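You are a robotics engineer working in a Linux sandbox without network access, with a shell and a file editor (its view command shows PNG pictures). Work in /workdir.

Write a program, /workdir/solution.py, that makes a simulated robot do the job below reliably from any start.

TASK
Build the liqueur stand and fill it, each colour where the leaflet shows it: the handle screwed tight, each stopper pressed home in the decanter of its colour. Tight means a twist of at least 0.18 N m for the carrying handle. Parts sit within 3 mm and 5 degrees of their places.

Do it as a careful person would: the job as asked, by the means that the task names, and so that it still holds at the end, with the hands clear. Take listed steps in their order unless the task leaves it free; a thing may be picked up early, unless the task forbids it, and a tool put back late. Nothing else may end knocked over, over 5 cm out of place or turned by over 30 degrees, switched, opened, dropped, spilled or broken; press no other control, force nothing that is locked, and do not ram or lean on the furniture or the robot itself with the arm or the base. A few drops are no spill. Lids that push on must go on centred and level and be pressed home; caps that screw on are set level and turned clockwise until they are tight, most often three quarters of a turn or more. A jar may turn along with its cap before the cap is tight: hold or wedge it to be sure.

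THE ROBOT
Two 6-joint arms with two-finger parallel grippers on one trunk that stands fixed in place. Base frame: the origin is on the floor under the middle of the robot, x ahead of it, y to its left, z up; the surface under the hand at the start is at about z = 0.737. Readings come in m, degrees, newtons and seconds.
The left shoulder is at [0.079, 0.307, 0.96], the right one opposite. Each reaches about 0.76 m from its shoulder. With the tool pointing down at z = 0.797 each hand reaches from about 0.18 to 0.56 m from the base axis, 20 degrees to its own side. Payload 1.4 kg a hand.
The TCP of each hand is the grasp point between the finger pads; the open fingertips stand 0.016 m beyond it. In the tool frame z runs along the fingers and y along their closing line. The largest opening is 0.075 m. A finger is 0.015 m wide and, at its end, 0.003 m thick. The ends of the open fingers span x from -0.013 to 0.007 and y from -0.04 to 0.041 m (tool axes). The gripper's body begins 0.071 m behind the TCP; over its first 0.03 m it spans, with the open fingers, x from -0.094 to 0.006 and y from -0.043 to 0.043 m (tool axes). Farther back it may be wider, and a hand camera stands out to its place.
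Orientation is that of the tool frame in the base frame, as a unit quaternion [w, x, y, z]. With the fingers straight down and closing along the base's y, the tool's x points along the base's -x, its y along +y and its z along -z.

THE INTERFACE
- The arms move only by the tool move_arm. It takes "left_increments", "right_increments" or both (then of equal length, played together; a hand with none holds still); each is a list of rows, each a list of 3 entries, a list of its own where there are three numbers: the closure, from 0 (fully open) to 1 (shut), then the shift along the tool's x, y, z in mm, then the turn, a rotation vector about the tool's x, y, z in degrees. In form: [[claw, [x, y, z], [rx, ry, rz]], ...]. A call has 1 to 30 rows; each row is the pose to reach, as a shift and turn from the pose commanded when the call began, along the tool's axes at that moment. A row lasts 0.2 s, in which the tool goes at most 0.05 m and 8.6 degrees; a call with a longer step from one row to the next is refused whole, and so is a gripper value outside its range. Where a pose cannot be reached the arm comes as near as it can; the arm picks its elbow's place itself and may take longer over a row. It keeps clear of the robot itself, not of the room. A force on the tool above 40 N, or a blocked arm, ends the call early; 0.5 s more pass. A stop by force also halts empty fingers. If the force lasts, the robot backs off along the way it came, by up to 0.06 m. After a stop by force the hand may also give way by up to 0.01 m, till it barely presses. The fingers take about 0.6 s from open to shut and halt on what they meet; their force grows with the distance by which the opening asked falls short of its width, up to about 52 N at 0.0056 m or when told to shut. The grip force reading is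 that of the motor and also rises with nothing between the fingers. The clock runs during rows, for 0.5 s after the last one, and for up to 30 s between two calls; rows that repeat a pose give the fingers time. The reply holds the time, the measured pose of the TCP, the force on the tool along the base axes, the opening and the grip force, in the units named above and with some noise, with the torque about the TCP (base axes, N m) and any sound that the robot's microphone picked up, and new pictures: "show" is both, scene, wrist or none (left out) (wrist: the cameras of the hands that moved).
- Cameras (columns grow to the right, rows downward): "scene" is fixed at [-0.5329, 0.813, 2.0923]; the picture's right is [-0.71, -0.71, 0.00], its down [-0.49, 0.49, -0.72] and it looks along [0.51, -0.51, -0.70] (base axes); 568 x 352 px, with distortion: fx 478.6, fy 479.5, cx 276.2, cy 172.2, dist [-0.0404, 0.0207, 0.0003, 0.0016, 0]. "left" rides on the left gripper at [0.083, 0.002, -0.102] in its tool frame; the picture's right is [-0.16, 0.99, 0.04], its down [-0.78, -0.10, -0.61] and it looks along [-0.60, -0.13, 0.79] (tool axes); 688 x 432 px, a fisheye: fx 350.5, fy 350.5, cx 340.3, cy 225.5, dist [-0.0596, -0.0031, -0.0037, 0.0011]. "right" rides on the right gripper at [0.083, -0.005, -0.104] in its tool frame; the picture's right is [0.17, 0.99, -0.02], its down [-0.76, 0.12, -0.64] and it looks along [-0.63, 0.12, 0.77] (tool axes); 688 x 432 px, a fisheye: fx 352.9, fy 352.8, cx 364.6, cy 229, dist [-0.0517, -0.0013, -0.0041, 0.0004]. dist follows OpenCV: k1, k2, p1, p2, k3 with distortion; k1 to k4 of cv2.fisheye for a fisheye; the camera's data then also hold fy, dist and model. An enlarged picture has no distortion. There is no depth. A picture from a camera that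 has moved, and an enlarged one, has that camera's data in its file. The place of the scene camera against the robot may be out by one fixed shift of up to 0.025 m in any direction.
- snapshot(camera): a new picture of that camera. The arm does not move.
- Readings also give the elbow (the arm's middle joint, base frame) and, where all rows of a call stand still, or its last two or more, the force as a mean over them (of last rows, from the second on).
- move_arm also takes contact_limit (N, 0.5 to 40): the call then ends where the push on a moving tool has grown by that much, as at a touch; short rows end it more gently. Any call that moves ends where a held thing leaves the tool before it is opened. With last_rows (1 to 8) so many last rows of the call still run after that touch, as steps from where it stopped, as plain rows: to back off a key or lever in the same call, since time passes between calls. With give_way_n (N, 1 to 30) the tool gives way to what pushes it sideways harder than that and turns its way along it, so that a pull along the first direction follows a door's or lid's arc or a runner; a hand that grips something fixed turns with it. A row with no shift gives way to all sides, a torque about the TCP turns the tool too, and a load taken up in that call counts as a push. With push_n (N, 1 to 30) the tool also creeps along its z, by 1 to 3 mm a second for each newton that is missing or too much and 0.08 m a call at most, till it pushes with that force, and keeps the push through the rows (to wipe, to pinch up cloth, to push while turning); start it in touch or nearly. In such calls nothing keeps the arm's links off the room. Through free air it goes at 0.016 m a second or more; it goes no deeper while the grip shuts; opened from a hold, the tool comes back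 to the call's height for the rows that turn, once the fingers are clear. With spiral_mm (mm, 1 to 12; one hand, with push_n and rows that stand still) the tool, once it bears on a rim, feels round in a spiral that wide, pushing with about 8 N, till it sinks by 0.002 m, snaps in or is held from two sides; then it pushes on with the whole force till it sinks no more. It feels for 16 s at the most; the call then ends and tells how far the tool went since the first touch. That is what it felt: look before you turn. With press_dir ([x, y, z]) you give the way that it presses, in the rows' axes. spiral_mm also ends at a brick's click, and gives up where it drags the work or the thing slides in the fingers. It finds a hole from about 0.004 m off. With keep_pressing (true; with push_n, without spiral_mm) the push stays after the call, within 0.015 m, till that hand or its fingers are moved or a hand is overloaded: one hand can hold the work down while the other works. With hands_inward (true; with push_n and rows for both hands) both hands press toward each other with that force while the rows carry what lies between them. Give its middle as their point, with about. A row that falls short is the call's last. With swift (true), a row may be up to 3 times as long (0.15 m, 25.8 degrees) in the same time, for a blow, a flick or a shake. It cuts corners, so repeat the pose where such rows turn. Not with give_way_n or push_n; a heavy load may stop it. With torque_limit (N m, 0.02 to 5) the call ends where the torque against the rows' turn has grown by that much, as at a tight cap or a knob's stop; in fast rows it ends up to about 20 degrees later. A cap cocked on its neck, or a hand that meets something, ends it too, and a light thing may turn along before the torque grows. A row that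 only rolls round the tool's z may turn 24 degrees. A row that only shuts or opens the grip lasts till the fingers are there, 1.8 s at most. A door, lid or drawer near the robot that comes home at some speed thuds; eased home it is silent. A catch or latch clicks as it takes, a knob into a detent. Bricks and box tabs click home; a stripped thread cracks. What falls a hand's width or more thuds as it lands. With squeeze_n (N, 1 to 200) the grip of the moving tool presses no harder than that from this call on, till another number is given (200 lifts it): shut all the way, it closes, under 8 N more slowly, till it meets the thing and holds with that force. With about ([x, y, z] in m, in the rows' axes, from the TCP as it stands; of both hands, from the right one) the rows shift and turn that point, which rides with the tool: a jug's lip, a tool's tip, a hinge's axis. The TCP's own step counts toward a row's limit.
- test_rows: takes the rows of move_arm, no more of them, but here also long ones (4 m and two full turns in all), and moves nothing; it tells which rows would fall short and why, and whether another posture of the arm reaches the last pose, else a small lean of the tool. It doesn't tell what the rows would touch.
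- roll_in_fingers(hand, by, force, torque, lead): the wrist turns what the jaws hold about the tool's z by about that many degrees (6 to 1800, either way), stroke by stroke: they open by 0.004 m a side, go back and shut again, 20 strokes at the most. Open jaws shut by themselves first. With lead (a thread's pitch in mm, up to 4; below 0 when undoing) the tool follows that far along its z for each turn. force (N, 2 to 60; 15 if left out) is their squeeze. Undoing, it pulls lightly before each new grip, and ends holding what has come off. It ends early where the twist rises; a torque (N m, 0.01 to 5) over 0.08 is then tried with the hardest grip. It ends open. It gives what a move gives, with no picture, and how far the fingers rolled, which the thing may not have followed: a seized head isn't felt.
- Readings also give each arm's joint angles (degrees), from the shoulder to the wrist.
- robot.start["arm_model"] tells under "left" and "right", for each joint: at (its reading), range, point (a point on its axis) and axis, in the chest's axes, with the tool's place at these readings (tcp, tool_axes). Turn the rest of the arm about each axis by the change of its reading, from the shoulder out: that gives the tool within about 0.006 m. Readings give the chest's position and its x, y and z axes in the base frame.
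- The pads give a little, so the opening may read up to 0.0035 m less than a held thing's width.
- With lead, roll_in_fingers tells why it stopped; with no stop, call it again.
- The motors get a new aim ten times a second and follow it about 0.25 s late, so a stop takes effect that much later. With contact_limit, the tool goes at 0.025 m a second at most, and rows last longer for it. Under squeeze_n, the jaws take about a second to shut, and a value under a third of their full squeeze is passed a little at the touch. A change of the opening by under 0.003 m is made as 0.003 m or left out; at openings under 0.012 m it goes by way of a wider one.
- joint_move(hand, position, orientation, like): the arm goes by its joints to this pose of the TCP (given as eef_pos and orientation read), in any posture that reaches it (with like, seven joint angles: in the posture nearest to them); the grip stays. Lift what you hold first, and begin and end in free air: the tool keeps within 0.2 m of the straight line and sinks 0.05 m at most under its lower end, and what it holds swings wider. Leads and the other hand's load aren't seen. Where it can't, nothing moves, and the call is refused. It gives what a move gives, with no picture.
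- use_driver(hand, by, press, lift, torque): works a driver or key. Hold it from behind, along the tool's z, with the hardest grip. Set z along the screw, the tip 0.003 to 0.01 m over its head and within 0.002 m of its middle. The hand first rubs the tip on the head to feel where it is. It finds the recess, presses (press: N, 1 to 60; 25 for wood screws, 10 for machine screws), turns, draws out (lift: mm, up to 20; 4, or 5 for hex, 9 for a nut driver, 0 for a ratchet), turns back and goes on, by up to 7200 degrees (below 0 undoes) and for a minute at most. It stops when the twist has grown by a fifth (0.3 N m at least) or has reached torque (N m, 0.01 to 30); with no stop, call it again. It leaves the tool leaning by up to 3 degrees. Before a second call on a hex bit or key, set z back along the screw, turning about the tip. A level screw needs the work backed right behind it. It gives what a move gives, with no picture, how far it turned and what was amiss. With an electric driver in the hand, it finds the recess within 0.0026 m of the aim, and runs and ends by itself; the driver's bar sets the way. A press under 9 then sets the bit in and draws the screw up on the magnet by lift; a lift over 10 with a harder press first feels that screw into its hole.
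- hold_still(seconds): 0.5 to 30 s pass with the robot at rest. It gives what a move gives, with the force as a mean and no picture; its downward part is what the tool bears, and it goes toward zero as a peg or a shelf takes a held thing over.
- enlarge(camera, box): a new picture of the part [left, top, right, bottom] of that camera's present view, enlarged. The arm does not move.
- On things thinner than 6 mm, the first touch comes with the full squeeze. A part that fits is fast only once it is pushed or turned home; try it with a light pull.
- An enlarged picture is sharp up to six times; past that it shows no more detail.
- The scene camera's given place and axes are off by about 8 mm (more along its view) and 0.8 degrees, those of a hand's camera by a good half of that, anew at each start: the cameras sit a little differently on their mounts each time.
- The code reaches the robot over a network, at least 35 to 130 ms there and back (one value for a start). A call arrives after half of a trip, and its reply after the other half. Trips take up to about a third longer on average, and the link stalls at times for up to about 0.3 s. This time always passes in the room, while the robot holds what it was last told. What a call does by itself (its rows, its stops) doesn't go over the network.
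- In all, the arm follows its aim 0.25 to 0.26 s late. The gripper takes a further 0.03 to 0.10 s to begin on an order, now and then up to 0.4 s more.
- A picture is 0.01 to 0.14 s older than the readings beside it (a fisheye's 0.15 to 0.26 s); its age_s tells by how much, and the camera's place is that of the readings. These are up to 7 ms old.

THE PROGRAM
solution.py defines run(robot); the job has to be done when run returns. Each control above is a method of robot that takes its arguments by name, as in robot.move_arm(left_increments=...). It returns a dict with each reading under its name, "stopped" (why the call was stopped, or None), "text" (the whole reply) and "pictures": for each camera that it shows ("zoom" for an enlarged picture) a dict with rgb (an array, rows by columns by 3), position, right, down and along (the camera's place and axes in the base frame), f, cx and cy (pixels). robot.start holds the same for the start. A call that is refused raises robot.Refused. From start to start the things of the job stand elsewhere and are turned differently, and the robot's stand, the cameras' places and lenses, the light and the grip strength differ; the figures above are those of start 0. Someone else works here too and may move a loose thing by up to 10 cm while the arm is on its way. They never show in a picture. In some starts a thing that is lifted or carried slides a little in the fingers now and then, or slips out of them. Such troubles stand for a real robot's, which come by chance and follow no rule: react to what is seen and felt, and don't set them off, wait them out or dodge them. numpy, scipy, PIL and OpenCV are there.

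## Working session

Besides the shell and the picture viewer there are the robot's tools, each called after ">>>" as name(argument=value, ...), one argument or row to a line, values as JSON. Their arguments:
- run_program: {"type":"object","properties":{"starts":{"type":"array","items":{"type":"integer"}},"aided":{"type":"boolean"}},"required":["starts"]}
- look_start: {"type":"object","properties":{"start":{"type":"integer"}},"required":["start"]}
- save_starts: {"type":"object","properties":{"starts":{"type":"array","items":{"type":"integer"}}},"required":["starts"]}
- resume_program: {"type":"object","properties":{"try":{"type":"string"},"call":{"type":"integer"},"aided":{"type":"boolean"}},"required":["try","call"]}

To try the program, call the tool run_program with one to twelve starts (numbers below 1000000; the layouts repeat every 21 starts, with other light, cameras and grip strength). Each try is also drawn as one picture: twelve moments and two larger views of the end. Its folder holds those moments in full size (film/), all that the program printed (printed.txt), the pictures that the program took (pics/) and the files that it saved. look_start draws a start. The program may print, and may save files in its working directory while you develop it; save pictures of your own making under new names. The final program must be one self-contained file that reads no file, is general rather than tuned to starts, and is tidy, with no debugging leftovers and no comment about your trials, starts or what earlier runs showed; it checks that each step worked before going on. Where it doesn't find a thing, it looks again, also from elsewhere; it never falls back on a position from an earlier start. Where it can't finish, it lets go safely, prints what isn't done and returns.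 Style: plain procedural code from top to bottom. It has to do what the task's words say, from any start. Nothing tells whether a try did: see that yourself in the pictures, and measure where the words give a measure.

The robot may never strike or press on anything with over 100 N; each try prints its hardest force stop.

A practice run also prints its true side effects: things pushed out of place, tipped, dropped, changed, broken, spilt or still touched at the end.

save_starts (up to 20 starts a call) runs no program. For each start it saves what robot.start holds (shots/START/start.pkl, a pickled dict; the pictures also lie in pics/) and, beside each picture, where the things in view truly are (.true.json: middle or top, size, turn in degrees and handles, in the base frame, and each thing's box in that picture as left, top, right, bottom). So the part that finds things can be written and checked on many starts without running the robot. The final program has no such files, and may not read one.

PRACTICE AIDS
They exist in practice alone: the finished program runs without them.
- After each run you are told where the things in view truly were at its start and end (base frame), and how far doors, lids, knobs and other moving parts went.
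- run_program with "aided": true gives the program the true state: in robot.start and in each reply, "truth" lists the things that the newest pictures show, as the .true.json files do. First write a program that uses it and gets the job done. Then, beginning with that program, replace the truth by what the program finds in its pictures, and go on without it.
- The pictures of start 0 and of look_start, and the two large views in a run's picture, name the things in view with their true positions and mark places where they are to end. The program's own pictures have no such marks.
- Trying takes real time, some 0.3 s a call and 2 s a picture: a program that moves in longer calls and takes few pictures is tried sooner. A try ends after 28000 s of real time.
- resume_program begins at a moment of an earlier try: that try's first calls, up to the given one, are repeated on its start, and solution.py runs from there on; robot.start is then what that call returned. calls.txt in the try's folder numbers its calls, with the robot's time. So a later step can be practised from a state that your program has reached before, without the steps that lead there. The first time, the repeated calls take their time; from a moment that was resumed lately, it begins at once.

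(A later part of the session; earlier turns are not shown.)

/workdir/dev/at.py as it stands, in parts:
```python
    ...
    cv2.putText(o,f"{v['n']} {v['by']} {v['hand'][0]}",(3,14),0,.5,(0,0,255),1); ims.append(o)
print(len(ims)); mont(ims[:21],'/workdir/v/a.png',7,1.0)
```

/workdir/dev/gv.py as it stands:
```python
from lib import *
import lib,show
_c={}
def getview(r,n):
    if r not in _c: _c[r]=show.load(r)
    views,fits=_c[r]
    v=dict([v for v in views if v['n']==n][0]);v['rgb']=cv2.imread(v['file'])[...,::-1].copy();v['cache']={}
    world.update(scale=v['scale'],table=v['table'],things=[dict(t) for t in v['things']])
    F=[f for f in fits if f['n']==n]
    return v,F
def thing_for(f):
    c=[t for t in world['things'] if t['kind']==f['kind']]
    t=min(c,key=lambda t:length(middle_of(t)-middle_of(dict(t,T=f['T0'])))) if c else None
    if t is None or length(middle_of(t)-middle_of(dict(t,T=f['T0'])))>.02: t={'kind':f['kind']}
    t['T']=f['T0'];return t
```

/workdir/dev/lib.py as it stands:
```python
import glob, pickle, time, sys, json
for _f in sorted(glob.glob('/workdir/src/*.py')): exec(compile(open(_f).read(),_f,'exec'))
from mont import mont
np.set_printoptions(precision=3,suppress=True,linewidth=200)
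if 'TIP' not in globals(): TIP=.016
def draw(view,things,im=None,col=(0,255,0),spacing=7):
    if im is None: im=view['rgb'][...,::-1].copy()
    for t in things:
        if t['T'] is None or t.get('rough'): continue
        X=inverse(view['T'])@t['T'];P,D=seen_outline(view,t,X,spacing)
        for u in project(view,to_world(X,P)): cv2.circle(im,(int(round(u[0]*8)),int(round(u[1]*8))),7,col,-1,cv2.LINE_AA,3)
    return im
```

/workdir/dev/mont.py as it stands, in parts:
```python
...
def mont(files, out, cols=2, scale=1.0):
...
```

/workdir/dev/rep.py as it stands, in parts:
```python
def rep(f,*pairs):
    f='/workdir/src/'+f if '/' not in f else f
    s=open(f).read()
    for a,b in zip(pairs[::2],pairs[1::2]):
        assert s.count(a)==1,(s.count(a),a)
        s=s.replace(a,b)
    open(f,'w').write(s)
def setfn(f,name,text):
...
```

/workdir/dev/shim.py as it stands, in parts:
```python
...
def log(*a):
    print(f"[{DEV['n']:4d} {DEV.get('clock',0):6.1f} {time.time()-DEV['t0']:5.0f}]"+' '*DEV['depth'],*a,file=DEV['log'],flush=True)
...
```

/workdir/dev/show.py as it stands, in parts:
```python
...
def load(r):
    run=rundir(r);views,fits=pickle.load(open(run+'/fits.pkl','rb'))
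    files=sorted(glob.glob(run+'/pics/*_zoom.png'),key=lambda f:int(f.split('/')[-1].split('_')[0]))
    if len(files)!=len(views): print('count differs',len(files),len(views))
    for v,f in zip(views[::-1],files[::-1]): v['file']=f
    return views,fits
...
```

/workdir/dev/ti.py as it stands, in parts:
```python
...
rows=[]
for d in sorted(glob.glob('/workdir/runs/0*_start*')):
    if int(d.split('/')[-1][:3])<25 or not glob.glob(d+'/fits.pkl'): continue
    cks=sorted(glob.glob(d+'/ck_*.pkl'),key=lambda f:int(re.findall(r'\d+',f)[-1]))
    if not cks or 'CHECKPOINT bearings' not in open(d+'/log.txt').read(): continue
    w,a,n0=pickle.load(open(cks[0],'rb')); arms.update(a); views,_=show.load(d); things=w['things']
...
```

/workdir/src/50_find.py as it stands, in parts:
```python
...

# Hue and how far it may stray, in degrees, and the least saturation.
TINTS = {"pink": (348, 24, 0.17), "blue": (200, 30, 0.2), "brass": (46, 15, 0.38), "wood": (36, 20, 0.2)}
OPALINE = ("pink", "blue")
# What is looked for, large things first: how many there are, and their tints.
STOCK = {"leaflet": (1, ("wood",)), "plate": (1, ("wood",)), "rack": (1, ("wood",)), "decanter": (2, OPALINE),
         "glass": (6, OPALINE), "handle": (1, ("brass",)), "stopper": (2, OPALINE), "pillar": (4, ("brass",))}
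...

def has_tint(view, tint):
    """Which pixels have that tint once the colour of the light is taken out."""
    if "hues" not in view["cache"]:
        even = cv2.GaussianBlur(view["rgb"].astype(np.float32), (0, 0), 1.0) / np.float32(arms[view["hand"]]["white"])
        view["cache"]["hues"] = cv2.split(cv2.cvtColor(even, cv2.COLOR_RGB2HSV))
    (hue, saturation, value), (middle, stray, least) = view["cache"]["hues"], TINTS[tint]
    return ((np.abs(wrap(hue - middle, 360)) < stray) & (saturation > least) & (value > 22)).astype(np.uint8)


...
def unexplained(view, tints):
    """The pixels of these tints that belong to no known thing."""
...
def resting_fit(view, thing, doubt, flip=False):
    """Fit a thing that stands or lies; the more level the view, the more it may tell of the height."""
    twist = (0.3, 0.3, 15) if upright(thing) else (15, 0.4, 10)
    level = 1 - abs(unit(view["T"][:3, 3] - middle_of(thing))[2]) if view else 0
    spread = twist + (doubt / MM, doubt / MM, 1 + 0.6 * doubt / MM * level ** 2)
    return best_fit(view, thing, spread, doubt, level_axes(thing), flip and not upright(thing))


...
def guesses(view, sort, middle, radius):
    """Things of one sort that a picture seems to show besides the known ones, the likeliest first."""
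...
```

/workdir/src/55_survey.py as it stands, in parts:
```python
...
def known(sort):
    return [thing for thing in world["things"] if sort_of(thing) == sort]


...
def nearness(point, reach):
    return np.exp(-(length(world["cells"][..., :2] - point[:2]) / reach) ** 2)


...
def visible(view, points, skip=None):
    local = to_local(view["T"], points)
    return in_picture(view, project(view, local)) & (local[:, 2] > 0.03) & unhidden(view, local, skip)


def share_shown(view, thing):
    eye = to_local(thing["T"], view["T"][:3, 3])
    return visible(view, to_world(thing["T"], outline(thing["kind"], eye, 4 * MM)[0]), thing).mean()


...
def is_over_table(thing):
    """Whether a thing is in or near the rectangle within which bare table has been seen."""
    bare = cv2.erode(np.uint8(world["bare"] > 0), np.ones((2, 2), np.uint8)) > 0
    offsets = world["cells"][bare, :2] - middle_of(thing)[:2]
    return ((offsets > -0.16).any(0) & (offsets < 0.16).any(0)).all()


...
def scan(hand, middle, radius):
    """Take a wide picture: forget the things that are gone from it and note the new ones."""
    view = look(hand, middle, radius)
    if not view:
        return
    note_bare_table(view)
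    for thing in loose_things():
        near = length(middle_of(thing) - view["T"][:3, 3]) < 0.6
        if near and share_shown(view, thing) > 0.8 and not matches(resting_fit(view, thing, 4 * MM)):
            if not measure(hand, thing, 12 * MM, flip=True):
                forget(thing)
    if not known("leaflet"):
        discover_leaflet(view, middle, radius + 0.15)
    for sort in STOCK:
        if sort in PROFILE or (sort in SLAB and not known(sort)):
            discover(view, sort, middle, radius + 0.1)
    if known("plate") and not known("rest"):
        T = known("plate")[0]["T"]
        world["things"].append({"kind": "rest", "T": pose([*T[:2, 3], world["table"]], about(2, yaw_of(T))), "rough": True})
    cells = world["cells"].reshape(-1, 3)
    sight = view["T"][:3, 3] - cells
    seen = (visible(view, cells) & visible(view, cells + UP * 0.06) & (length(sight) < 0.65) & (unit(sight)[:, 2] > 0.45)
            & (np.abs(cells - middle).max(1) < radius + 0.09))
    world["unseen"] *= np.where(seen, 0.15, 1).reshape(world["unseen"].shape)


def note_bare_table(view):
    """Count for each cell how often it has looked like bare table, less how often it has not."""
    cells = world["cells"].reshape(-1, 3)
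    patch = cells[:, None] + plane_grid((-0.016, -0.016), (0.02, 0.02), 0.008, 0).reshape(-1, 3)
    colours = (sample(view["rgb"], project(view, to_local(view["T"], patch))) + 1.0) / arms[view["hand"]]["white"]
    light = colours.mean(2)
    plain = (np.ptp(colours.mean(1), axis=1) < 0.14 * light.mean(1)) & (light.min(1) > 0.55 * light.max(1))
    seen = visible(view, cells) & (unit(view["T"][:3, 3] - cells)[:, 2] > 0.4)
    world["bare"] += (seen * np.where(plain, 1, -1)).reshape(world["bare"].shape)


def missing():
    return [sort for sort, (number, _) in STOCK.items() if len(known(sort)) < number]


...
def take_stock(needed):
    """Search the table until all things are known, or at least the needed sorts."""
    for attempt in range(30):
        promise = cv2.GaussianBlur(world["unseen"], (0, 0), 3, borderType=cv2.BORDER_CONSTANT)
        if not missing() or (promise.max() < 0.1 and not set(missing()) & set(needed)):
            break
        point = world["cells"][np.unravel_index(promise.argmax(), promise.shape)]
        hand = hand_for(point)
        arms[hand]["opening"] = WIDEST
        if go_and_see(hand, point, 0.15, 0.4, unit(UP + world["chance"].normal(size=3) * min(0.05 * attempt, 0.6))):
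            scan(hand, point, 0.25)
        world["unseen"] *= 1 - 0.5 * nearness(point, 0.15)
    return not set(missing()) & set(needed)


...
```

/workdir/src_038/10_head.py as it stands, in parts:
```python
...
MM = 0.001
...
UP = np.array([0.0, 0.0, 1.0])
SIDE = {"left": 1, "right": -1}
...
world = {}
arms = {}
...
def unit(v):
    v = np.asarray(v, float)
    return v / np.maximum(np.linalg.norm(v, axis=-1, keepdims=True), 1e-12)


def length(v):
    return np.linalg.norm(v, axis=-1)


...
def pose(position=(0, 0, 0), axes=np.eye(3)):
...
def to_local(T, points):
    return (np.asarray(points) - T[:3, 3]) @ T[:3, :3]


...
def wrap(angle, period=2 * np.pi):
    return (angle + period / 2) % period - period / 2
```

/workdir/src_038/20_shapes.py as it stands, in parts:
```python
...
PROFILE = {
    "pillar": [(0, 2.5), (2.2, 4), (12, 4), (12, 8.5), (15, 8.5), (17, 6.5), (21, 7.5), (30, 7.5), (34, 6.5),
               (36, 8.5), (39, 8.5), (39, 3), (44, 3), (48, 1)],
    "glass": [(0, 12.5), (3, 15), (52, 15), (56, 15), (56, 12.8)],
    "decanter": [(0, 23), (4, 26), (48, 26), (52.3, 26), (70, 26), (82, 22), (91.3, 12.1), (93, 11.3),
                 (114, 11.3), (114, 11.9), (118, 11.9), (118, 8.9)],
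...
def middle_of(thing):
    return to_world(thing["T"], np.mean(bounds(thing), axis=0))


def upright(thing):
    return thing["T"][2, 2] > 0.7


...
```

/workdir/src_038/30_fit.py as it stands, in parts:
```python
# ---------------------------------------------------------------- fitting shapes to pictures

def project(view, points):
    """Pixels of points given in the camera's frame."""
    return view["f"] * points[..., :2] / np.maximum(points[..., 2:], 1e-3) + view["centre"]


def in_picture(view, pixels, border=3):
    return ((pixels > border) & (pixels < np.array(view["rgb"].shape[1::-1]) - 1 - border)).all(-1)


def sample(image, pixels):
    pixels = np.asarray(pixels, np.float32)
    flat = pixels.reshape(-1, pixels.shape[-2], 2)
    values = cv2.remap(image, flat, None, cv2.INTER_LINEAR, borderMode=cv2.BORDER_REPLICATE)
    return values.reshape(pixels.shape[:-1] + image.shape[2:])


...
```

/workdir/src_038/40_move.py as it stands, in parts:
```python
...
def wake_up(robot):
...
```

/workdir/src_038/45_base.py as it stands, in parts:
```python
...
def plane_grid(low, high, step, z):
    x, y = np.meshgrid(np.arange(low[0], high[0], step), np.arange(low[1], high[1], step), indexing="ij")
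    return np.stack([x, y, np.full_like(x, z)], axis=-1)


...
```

```bash
cd /workdir/dev; cat > cv.py <<'EOF'
"""How often each thing's place is covered by the search when something stays missing (geometry only)."""
from fake import *
import lib,re
class F2(Fake):
    def enlarge(s,camera,box):
        L=arms[camera]['lens'];l,t,r,b=box;p=np.array([[l,(t+b)/2],[r,(t+b)/2],[(l+r)/2,t],[(l+r)/2,b]],float)
        u=cv2.fisheye.undistortPoints(p[None],np.array([[L['f'],0,L['cx']],[0,L['f'],L['cy']],[0,0,1.]]),np.array(L['dist'],float))[0]
        f=688/np.ptp(u,axis=0).max();T=s.T[camera]@arms[camera]['mount'];w,h=(np.ptp(u,axis=0)*f).astype(int)
        return {'pictures':{'zoom':dict(rgb=np.zeros((h,w,3),np.uint8),f=f,cx=-u[:,0].min()*f,cy=-u[:,1].min()*f,position=T[:3,3],right=T[:3,0],down=T[:3,1],along=T[:3,2])}}
lib.discover=lambda *a:None;lib.loose_things=lambda:[];lib.missing=lambda:['glass'];_scan=lib.scan
for r in sys.argv[1:]:
    d='/workdir/runs/'+r.replace('_','_start');ck=sorted(glob.glob(d+'/ck_*.pkl'),key=lambda f:int(re.findall(r'\d+',f)[-1]))[0]
    w,a,n=pickle.load(open(ck,'rb'));st=pickle.load(open('/workdir/shots/0/start.pkl','rb'));wake_up(F2(st));world.update(w)
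    for h in SIDE: arms[h]['white']=np.ones(3)
    world['things']+=[{"kind":"unknown","T":pose(),"rough":True,"box":[(near,-.9,0),(1.,.9,.74+high)]} for near,high in((.2,.13),(.7,.3))]
    world['unseen']=nearness(middle_of(known('base')[0]),.55);T=[t for t in world['things'] if 'colour' in t];seen=[]
    def scan(hand,middle,radius):
        lib.note_bare_table=lambda v:seen.append([share_shown(v,t)>.8 and abs(middle_of(t)-middle).max()<radius+.1 and length(middle_of(t)-v['T'][:3,3])<.65 for t in T]);_scan(hand,middle,radius)
    lib.scan=scan;take_stock(['glass']);c=np.cumsum(seen,0)
    print(r,len(seen),'least covered after 12/20/30/end',[np.sort(c[min(k,len(c))-1])[:3] for k in(12,20,30,99)])
EOF
R="044_444 044_458 038_343 038_364 038_357 038_360 038_362 038_370"; time python3 cv.py $R
python3 - <<'EOF'
from rep import rep,setfn
f='/workdir/src/50_find.py'
rep(f,'''# Hue and how far it may stray, in degrees, and the least saturation.
''','''# Hue and how far it may stray, in degrees, and the least saturation; and the same where a picture is overexposed.
''','''OPALINE = ("pink", "blue")
''','''PALE_TINTS = {"pink": (330, 34, 0.06), "blue": (200, 30, 0.12), "brass": (48, 17, 0.3), "wood": (42, 23, 0.14)}
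OPALINE = ("pink", "blue")
''')
setfn(f,'has_tint','''def true_colours(view):
    """A picture without the colour of the light, and where it is overexposed. A full channel counts as the strongest."""
    if "colours" not in view["cache"]:
        soft = cv2.GaussianBlur(view["rgb"].astype(np.float32), (0, 0), 1.0)
        even, full = soft / np.float32(arms[view["hand"]]["white"]), soft > 248
        view["cache"]["colours"] = np.where(full, even.max(2, keepdims=True), even), full.any(2)
    return view["cache"]["colours"]


def has_tint(view, tint):
    """Which pixels have that tint."""
    if tint not in view["cache"]:
        colours, overexposed = true_colours(view)
        hue, saturation, value = cv2.split(cv2.cvtColor(colours, cv2.COLOR_RGB2HSV))
        usual, pale = ((np.abs(wrap(hue - middle, 360)) < stray) & (saturation > least)
                       for middle, stray, least in (TINTS[tint], PALE_TINTS[tint]))
        view["cache"][tint] = np.uint8((usual & (value > 22)) | (pale & overexposed))
    return view["cache"][tint]
''')
f='/workdir/src/55_survey.py'
rep(f,'''    colours = (sample(view["rgb"], project(view, to_local(view["T"], patch))) + 1.0) / arms[view["hand"]]["white"]
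''','''    colours = sample(true_colours(view)[0], project(view, to_local(view["T"], patch))) + 1.0
''','''    cells = world["cells"].reshape(-1, 3)
    sight = view["T"][:3, 3] - cells
    seen = (visible(view, cells) & visible(view, cells + UP * 0.06) & (length(sight) < 0.65) & (unit(sight)[:, 2] > 0.45)
            & (np.abs(cells - middle).max(1) < radius + 0.09))
    world["unseen"] *= np.where(seen, 0.15, 1).reshape(world["unseen"].shape)
''','''    note_searched(view, middle, radius + 0.09)


def note_searched(view, middle, radius):
    """Lower the promise of the cells that a picture has shown; less so where known things hide them."""
    cells = world["cells"].reshape(-1, 3)
    sight = view["T"][:3, 3] - cells
    framed = (in_picture(view, project(view, to_local(view["T"], cells))) & (sight @ view["T"][:3, 2] < 0)
              & (length(sight) < 0.65) & (unit(sight)[:, 2] > 0.45) & (np.abs(cells - middle).max(1) < radius))
    shown = framed & visible(view, cells) & visible(view, cells + UP * 0.06)
    world["unseen"] *= np.select([shown, framed], [0.25, 0.55], 1).reshape(world["unseen"].shape)
''','for attempt in range(30):','for attempt in range(60):')
EOF
time python3 cv.py $R
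```

```text
044_444 30 least covered after 12/20/30/end [array([0, 0, 0]), array([1, 1, 1]), array([1, 1, 2]), array([1, 1, 2])]
044_458 30 least covered after 12/20/30/end [array([1, 1, 1]), array([2, 2, 2]), array([2, 2, 3]), array([2, 2, 3])]
038_343 30 least covered after 12/20/30/end [array([0, 1, 1]), array([0, 1, 1]), array([0, 1, 1]), array([0, 1, 1])]
038_364 30 least covered after 12/20/30/end [array([1, 1, 1]), array([1, 1, 1]), array([1, 2, 2]), array([1, 2, 2])]
038_357 30 least covered after 12/20/30/end [array([0, 1, 1]), array([1, 1, 1]), array([1, 1, 1]), array([1, 1, 1])]
038_360 30 least covered after 12/20/30/end [array([0, 1, 1]), array([0, 1, 2]), array([1, 1, 2]), array([1, 1, 2])]
038_362 30 least covered after 12/20/30/end [array([0, 1, 1]), array([0, 1, 1]), array([0, 2, 2]), array([0, 2, 2])]
038_370 30 least covered after 12/20/30/end [array([1, 1, 1]), array([1, 1, 1]), array([1, 2, 2]), array([1, 2, 2])]
044_444 60 least covered after 12/20/30/end [array([0, 0, 1]), array([1, 1, 1]), array([1, 2, 2]), array([1, 3, 3])]
044_458 60 least covered after 12/20/30/end [array([0, 1, 1]), array([0, 2, 2]), array([0, 2, 2]), array([3, 3, 3])]
038_343 60 least covered after 12/20/30/end [array([0, 1, 1]), array([0, 1, 1]), array([1, 1, 2]), array([2, 2, 3])]
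038_364 60 least covered after 12/20/30/end [array([0, 0, 0]), array([0, 1, 1]), array([0, 1, 2]), array([1, 3, 3])]
038_357 60 least covered after 12/20/30/end [array([0, 1, 1]), array([1, 1, 1]), array([1, 1, 2]), array([1, 3, 4])]
038_360 60 least covered after 12/20/30/end [array([0, 1, 1]), array([1, 1, 1]), array([2, 2, 2]), array([2, 4, 4])]
038_362 60 least covered after 12/20/30/end [array([0, 0, 0]), array([0, 1, 1]), array([1, 1, 2]), array([1, 2, 3])]
038_370 60 least covered after 12/20/30/end [array([0, 0, 0]), array([0, 0, 0]), array([0, 1, 2]), array([1, 3, 3])]
real	0m44.909s
user	0m40.896s
sys	0m3.565s

real	1m25.796s
user	1m19.080s
sys	0m6.776s
```

```bash
cd /workdir/dev; cat > ms.py <<'EOF'
"""Things that a survey scan showed and missed; would leftover tint flag them?"""
from gv import *
import re,collections
tot=collections.Counter();miss=collections.Counter();flag=collections.Counter();false=[];ims=[];nscans=[]
for d in sorted(glob.glob('/workdir/runs/0*_start*')):
    if int(d.split('/')[-1][:3])<29 or not glob.glob(d+'/fits.pkl'): continue
    cks=sorted(glob.glob(d+'/ck_*.pkl'),key=lambda f:int(re.findall(r'\d+',f)[-1]))
    if not cks or 'CHECKPOINT bearings' not in open(d+'/log.txt').read(): continue
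    w,a,n0=pickle.load(open(cks[0],'rb')); arms.update(a); views,fits=show.load(d); final=[t for t in w['things'] if 'colour' in t]
    S=[v for v in views if v['by']=='scan' and v['n']<=n0]; world.update(w); world['bare']=0*w['bare']; nscans.append(len(S))
    for v,nxt in zip(S,[s['things'] for s in S[1:]]+[final]):
        v=dict(v,rgb=cv2.imread(v['file'])[...,::-1].copy(),cache={}); world['things']=v['things']; note_bare_table(v)
        has=lambda L,t:any(o['kind']==t['kind'] and length(middle_of(o)-middle_of(t))<.02 for o in L)
        todo=[t for t in final if not has(v['things'],t)]; world['things']=[t for t in nxt] if nxt is not final else w['things']
        cells=world['cells'].reshape(-1,3); sight=v['T'][:3,3]-cells
        shown=visible(v,cells)&visible(v,cells+UP*.06)&(length(sight)<.65)&(unit(sight)[:,2]>.45)
        tints={t for s in missing() for t in STOCK[s][1]}
        if tints:
            patch=cells[:,None]+plane_grid((-.016,-.016),(.02,.02),.008,.015).reshape(-1,3)
            hint=(sample(unexplained(v,tints),project(v,to_local(v['T'],patch))).mean(1)>.1)&shown
            near=(cv2.blur(np.float32(world['bare']>0),(5,5))>.25).ravel()
            real=np.zeros(len(cells),bool)
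            for t in todo: real|=(length((cells-middle_of(t))[:,:2])<(.08 if t['kind'] in PROFILE else .2))&(not has(nxt,t))
            false.append((shown.sum(),(hint&~real).sum(),(hint&near&~real).sum(),'wood' in tints))
        for t in todo:
            i=np.argmin(length((cells-middle_of(t))[:,:2]))
            if shown[i] or has(nxt,t):
                tot[t['kind']]+=1
                if not has(nxt,t):
                    miss[t['kind']]+=1; c=length((cells-middle_of(t))[:,:2])<.04; flag[t['kind']]+=bool(tints) and (hint&near&c).any()
                    q=to_local(v['T'],middle_of(t));u=project(v,q);g=60/((.07 if t['kind'] in PROFILE else .17)*v['f']/q[2])
                    o=cv2.warpAffine(v['rgb'][...,::-1].copy(),np.array([[g,0,60-g*u[0]],[0,g,60-g*u[1]]]),(120,120))
                    m=max([f['match'] for f in fits if f['n']==v['n'] and f['kind']==t['kind'] and length(middle_of(f)-middle_of(t))<.015],default=0)
                    cv2.putText(o,f"{t['kind'][:3]} {share_shown(v,t):.1f} {m:.2f}",(2,12),0,.42,(0,0,255),1)
                    if share_shown(v,t)>.8: ims.append(o)
print({k:(tot[k],miss[k],int(flag[k])) for k in tot}); F=np.array(false); print('shown, false hints, near bare: with wood',F[F[:,3]==1].mean(0),'without',F[F[:,3]==0].mean(0)); print(np.sort(nscans),len(ims))
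mont(ims[:60],'/workdir/v/a.png',12,1.0)
EOF
time python3 ms.py
```

```text
{'glass': (465, 68, 51), 'stopper': (143, 14, 7), 'pillar': (291, 33, 22), 'decanter': (161, 31, 26), 'handle': (66, 1, 0), 'plate': (81, 16, 0), 'rack': (61, 8, 5), 'tipped rack': (7, 0, 0)}
shown, false hints, near bare: with wood [144.628  45.941   9.183   1.   ] without [124.314  17.84    2.39    0.   ]
[ 4  4  5  5  5  5  5  5  5  6  6  6  6  6  6  6  7  7  7  7  7  7  7  7  7  7  8  8  8  8  9  9  9  9  9 10 10 10 10 10 11 11 12 12 13 14 15 15 15 15 15 15 15 17 17 18 19 22 23 24 24 25 30 30 30] 116
real	1m29.787s
user	1m26.514s
sys	0m3.876s
```

View /workdir/v/a.png

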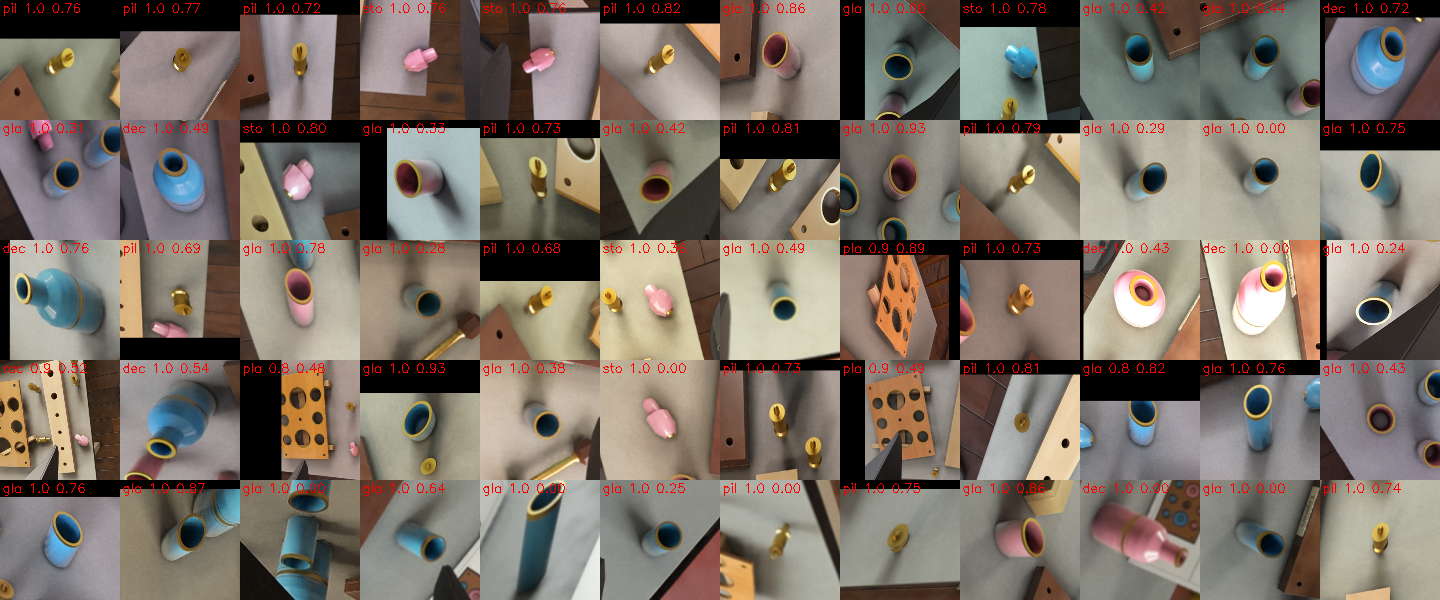

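```bash
cd /workdir/dev; cat > mt.py <<'EOF'
"""Replay the detector on the scans in which a shown thing was missed."""
from gv import *
import re,collections,lib
why=collections.Counter();ims=[]
for d in sorted(glob.glob('/workdir/runs/0*_start*')):
    if int(d.split('/')[-1][:3])<29 or not glob.glob(d+'/fits.pkl'): continue
    cks=sorted(glob.glob(d+'/ck_*.pkl'),key=lambda f:int(re.findall(r'\d+',f)[-1]))
    if not cks or 'CHECKPOINT bearings' not in open(d+'/log.txt').read(): continue
    w,a,n0=pickle.load(open(cks[0],'rb')); arms.update(a); views,fits=show.load(d); final=[t for t in w['things'] if 'colour' in t and t['kind'] in PROFILE]
    S=[v for v in views if v['by']=='scan' and v['n']<=n0]; world.update(w); world['bare']=0*w['bare']; world['templates']={}
    for v,nxt,nn in zip(S,[s['things'] for s in S[1:]]+[final],[s['n'] for s in S[1:]]+[n0+1]):
        v=dict(v,rgb=cv2.imread(v['file'])[...,::-1].copy(),cache={}); world['things']=v['things']; note_bare_table(v)
        has=lambda L,t:any(o['kind']==t['kind'] and length(middle_of(o)-middle_of(t))<.02 for o in L)
        for t in final:
            world['things']=list(nxt)
            if has(nxt,t) or share_shown(v,t)<.8 or length(middle_of(t)-v['T'][:3,3])>.65: continue
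            near=lambda g:length(middle_of(g)-middle_of(t))<.012 and upright(g)==upright(t)
            G=[g for _,g in guesses(v,t['kind'],middle_of(t),.3)[:10] if near(g)]
            m=max([(resting_fit(v,g,3*MM,flip=True) or {'match':0})['match'] for g in G],default=0)
            was=max([f['match'] for f in fits if f['n']==v['n'] and f['kind']==t['kind'] and near(f)],default=0)
            z=max([f['match'] for f in fits if v['n']<f['n']<nn and f['kind']==t['kind'] and near(f)],default=0)
            r='noguess' if not G else 'match' if m<.5 else 'table' if not is_over_table(t) else 'nowok' if was<.5 else 'nozoom' if not z else 'zoom' if z<.5 else 'tint'
            if has(v['things'],t): r='forgot '+r
            why[t['kind'],r,'old' if int(d.split('/')[-1][:3])<34 else 'new']+=1
            if r in('noguess','match'): ims.append((d,v['n'],t,list(nxt)))
for k in sorted(why): print(k,why[k])
pickle.dump(ims,open('/tmp/mt.pkl','wb'))
EOF
time python3 mt.py
```

```text
('decanter', 'noguess', 'old') 3
('decanter', 'nowok', 'new') 1
('decanter', 'nowok', 'old') 4
('decanter', 'nozoom', 'new') 6
('decanter', 'nozoom', 'old') 2
('decanter', 'zoom', 'new') 1
('decanter', 'zoom', 'old') 1
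('glass', 'forgot nozoom', 'old') 2
('glass', 'match', 'old') 6
('glass', 'noguess', 'new') 1
('glass', 'noguess', 'old') 9
('glass', 'nowok', 'new') 2
('glass', 'nowok', 'old') 5
('glass', 'nozoom', 'new') 11
('glass', 'nozoom', 'old') 12
('glass', 'zoom', 'old') 2
('pillar', 'match', 'new') 1
('pillar', 'noguess', 'new') 2
('pillar', 'noguess', 'old') 3
('pillar', 'nowok', 'old') 2
('pillar', 'nozoom', 'new') 7
('pillar', 'nozoom', 'old') 17
('pillar', 'table', 'old') 2
('stopper', 'noguess', 'old') 1
('stopper', 'nowok', 'new') 1
('stopper', 'nowok', 'old') 1
('stopper', 'nozoom', 'new') 5
('stopper', 'nozoom', 'old') 6
('stopper', 'zoom', 'new') 1
real	1m6.360s
user	1m5.181s
sys	0m1.475s
```

```bash
cd /workdir; ls src dev; wc -l src/*.py; cat src/55_survey.py
```

```text
dev:
a1.py
a2.py
a3.py
a4.py
a5.py
a6.py
a6b.py
a7.py
a8.py
at.py
b1.py
b2.py
b3.py
b4.py
b5.py
b6.py
b7.py
br.sh
c1.py
c2.py
c3.py
c4.py
col.py
cv.py
d1.py
d2.py
d3.py
d4.py
d5.py
d6.py
d7.py
e1.py
e2.py
e3.py
ends.py
f1.py
f2.py
f3.py
f4.py
f5.py
f6.py
fake.py
fr.py
g1.py
g2.py
geofit.py
gv.py
h1.py
h2.py
h3.py
h4.py
h5.py
k.py
k1.py
kin0.py
layout.py
lib.py
mk.sh
mont.py
ms.py
mt.py
ns.py
old70.py
plans.py
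raw.py
rep.py
seg.sh
sg.sh
shim.py
show.py
sim.py
sk.py
sol_027.py
st.py
sum.sh
t1.py
t2.py
t3.py
t4.py
t5.py
t6.py
t7.py
t8.py
t9.py
ti.py
tj.py
tq.py
why.py
x1.py
x2.py
x3.py
x4.py
x5.py
x6.py
x7.py
x8.py
x9.py
xb.py
y0.py
y1.py
y2.py
z1.py
z2.py

src:
10_head.py
15_arm.py
20_shapes.py
30_fit.py
32_calibrate.py
34_clear.py
40_move.py
45_base.py
50_find.py
55_survey.py
60_grips.py
70_handle.py
75_plan.py
80_fasten.py
90_run.py
   119 src/10_head.py
   102 src/15_arm.py
   231 src/20_shapes.py
   158 src/30_fit.py
    58 src/32_calibrate.py
   129 src/34_clear.py
   181 src/40_move.py
   130 src/45_base.py
   210 src/50_find.py
   208 src/55_survey.py
   133 src/60_grips.py
   253 src/70_handle.py
   333 src/75_plan.py
   144 src/80_fasten.py
    88 src/90_run.py
  2477 total
# ---------------------------------------------------------------- keeping track of the table

def known(sort):
    return [thing for thing in world["things"] if sort_of(thing) == sort]


def is_known(thing):
    return any(thing is other for other in world["things"])


def loose_things():
    return [t for t in world["things"] if "colour" in t and not t.get("mounted") and "in hand" not in t]


def nearness(point, reach):
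    return np.exp(-(length(world["cells"][..., :2] - point[:2]) / reach) ** 2)


def forget(thing):
    """Drop a thing that isn't where it was thought to be, and mark its surroundings for a new search."""
    world["things"] = [other for other in world["things"] if other is not thing]
    world["unseen"] += 3 * nearness(middle_of(thing), 0.12) + 0.3 * nearness(middle_of(thing), 0.35)


def matches(found, least=GOOD_MATCH):
    return bool(found) and found["match"] > least


def visible(view, points, skip=None):
    local = to_local(view["T"], points)
    return in_picture(view, project(view, local)) & (local[:, 2] > 0.03) & unhidden(view, local, skip)


def share_shown(view, thing):
    eye = to_local(thing["T"], view["T"][:3, 3])
    return visible(view, to_world(thing["T"], outline(thing["kind"], eye, 4 * MM)[0]), thing).mean()


def measure(hand, thing, doubt, view=None, flip=False):
    """Look closely at a resting thing and correct its pose. Tells whether it was there."""
    view = view or look_at(hand, thing, doubt)
    found = resting_fit(view, thing, doubt, flip)
    if thing["kind"] == "plate" and not matches(found, 0.6):
        found = best_of([found, slab_fit(view, thing, doubt)])
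    if matches(found):
        thing["T"] = found["T"]
    return matches(found)


def is_over_table(thing):
    """Whether a thing is in or near the rectangle within which bare table has been seen."""
    bare = cv2.erode(np.uint8(world["bare"] > 0), np.ones((2, 2), np.uint8)) > 0
    offsets = world["cells"][bare, :2] - middle_of(thing)[:2]
    return ((offsets > -0.16).any(0) & (offsets < 0.16).any(0)).all()


def stands_out(view, thing):
    """Whether next to no wood shows round a thing, as it would round a strip of the plate or of the floor."""
    near, far = (cv2.dilate(silhouette(view, thing), np.ones((size, size), np.uint8)) for size in (5, 17))
    return (has_tint(view, "wood") & (far - near)).sum() < 0.12 * (far - near).sum()


def discover(view, sort, middle, radius):
    """Check each guess at a new thing in an enlarged picture, and keep those that hold."""
    hopefuls = []
    for _, guess in guesses(view, sort, middle, radius)[:10]:
        found = resting_fit(view, guess, 3 * MM, flip=True)
        if matches(found, 0.65 if sort in ("glass", "decanter") and not upright(guess) else GOOD_MATCH):
            hopefuls.append(dict(guess, T=found["T"], match=found["match"]))
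    hopefuls = [g for g in hopefuls if share_shown(view, g) > 0.55 and is_over_table(g) and (sort != "rack" or stands_out(view, g))]
    hopefuls.sort(key=lambda g: -g["match"])
    while hopefuls and (sort in PROFILE or not known(sort)):
        inside = silhouette(view, hopefuls[0])
        same = [(inside & area).sum() >= 0.4 * area.sum() for area in (silhouette(view, g) for g in hopefuls)]
        rivals, hopefuls = ([g for g, alike in zip(hopefuls, same) if alike == wanted] for wanted in (True, False))
        zoom = look_at(view["hand"], rivals[0])
        fits = [(resting_fit(zoom, g, 3 * MM, flip=True), g) for g in rivals[:3]]
        fits = [dict(g, T=found["T"], match=found["match"]) for found, g in fits
                if matches(found, 0.6 if sort == "plate" else GOOD_MATCH)]
        if fits:
            thing = max(fits, key=lambda g: g["match"])
            thing["colour"], share = tint_of(zoom, thing)
            if share > {"handle": 0.12, "rack": 0.4}.get(sort, 0.25):
                world["things"].append(thing)


def read_plan(hand, leaflet):
    """The colour that the leaflet's plan shows at each spot of the stand, or None."""
    spots = BACK_ROW + FRONT_ROW + MIDDLE_ROW
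    view = look(hand, to_world(leaflet["T"], on_plan((0, 0))), 0.07)
    found = view and fit(view, leaflet, (0.3, 0.3, 3, 5, 5, 5), reaches=(20, 12, 7, 4, 2))
    if not matches(found, 0.3):
        return None
    rings = [ring_points(*spot, 0, 19 if spot in MIDDLE_ROW else 8, 3)[:, :2] for spot in spots]
    shares = np.array([[sample(has_tint(view, tint), project(view, to_world(found["X"], on_plan(ring)))).mean()
                        for tint in OPALINE] for ring in rings])
    blue = shares.argmax(1)
    if np.ptp(shares, axis=1).min() < 0.4 or blue[:6].sum() != 3 or blue[6:].sum() != 1:
        return None
    return {spot: OPALINE[i] for spot, i in zip(spots, blue)}


def discover_leaflet(view, middle, radius):
    """The leaflet counts as found once its plan is read. Its size is its own: the table gives its distance."""
    for _, leaflet in guesses(view, "leaflet", middle, radius):
        found = fit(view, leaflet, (0.3, 0.3, 10, 20, 20, 15), reaches=(24, 16, 10, 6, 3, 2, 2))
        plan = matches(found) and not known("leaflet") and read_plan(view["hand"], dict(leaflet, T=found["T"]))
        if plan:
            sight = found["T"][:3, 3] - view["T"][:3, 3]
            T = shifted(found["T"], sight * (world["table"] - found["T"][2, 3]) / sight[2])
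            world["things"].append(dict(leaflet, T=T, plan=plan))


def scan(hand, middle, radius):
    """Take a wide picture: forget the things that are gone from it and note the new ones."""
    view = look(hand, middle, radius)
    if not view:
        return
    note_bare_table(view)
    for thing in loose_things():
        near = length(middle_of(thing) - view["T"][:3, 3]) < 0.6
        if near and share_shown(view, thing) > 0.8 and not matches(resting_fit(view, thing, 4 * MM)):
            if not measure(hand, thing, 12 * MM, flip=True):
                forget(thing)
    if not known("leaflet"):
        discover_leaflet(view, middle, radius + 0.15)
    for sort in STOCK:
        if sort in PROFILE or (sort in SLAB and not known(sort)):
            discover(view, sort, middle, radius + 0.1)
    if known("plate") and not known("rest"):
        T = known("plate")[0]["T"]
        world["things"].append({"kind": "rest", "T": pose([*T[:2, 3], world["table"]], about(2, yaw_of(T))), "rough": True})
    note_searched(view, middle, radius + 0.09)


def note_searched(view, middle, radius):
    """Lower the promise of the cells that a picture has shown; less so where known things hide them."""
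    cells = world["cells"].reshape(-1, 3)
    sight = view["T"][:3, 3] - cells
    framed = (in_picture(view, project(view, to_local(view["T"], cells))) & (sight @ view["T"][:3, 2] < 0)
              & (length(sight) < 0.65) & (unit(sight)[:, 2] > 0.45) & (np.abs(cells - middle).max(1) < radius))
    shown = framed & visible(view, cells) & visible(view, cells + UP * 0.06)
    world["unseen"] *= np.select([shown, framed], [0.25, 0.55], 1).reshape(world["unseen"].shape)


def note_bare_table(view):
    """Count for each cell how often it has looked like bare table, less how often it has not."""
    cells = world["cells"].reshape(-1, 3)
    patch = cells[:, None] + plane_grid((-0.016, -0.016), (0.02, 0.02), 0.008, 0).reshape(-1, 3)
    colours = sample(true_colours(view)[0], project(view, to_local(view["T"], patch))) + 1.0
    light = colours.mean(2)
    plain = (np.ptp(colours.mean(1), axis=1) < 0.14 * light.mean(1)) & (light.min(1) > 0.55 * light.max(1))
    seen = visible(view, cells) & (unit(view["T"][:3, 3] - cells)[:, 2] > 0.4)
    world["bare"] += (seen * np.where(plain, 1, -1)).reshape(world["bare"].shape)


def missing():
    return [sort for sort, (number, _) in STOCK.items() if len(known(sort)) < number]


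def hand_for(point):
    """The nearer hand; near the middle, either."""
    y = point[1] + world["chance"].uniform(-0.06, 0.06)
    return min(SIDE, key=lambda hand: length(tool_pose(hand)[:3, 3] - point) * 0.3 - y * SIDE[hand])


def take_stock(needed):
    """Search the table until all things are known, or at least the needed sorts."""
    for attempt in range(60):
        promise = cv2.GaussianBlur(world["unseen"], (0, 0), 3, borderType=cv2.BORDER_CONSTANT)
        if not missing() or (promise.max() < 0.1 and not set(missing()) & set(needed)):
            break
        point = world["cells"][np.unravel_index(promise.argmax(), promise.shape)]
        hand = hand_for(point)
        arms[hand]["opening"] = WIDEST
        if go_and_see(hand, point, 0.15, 0.4, unit(UP + world["chance"].normal(size=3) * min(0.05 * attempt, 0.6))):
            scan(hand, point, 0.25)
        world["unseen"] *= 1 - 0.5 * nearness(point, 0.15)
    return not set(missing()) & set(needed)


def label_votes(view, base):
    """+1 if a picture shows that the label is on the base's -y side, -1 if on its +y side, else 0."""
    for side in (-1, 1):
        x, z = np.meshgrid(np.arange(-78, 79, 4), (7, 12, 17))
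        points = to_world(base["T"], sized(np.stack([x, side * SLAB["base"][1] + 0 * x, z], axis=-1).reshape(-1, 3)))
        shown = visible(view, points) & (side * unit(view["T"][:3, 3] - points) @ base["T"][:3, 1] > 0.25)
        light = sample(view["rgb"], project(view, to_local(view["T"], points)))[:, 1] + 5.0
        label, flanks = light[shown & (np.abs(x.ravel()) < 32)], light[shown & (np.abs(x.ravel()) > 40)]
        if min(len(label), len(flanks)) > 24:
            ratio = np.median(label) / np.median(flanks)
            return -side if ratio > 1.7 else side if 0.8 < ratio < 1.25 else 0
    return 0


def find_front(base):
    """Turn the base's frame so that its label is on the -y side."""
    votes = sum(label_votes(place_view(view), base) for view in world["views"])
    for side in (1, -1) * 3:
        if abs(votes) < 2:
            outward = side * base["T"][:3, 1]
            hand = hand_for(middle_of(base) + 0.3 * outward)
            view = go_and_see(hand, middle_of(base) + 0.08 * outward, 0.08, 0.3, outward + UP * 0.7) and look_at(hand, base)
            votes += label_votes(view, base) if view else 0
    base["T"] = base["T"] @ pose(axes=about(2, np.pi * (votes < 0)))
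    return votes != 0
```

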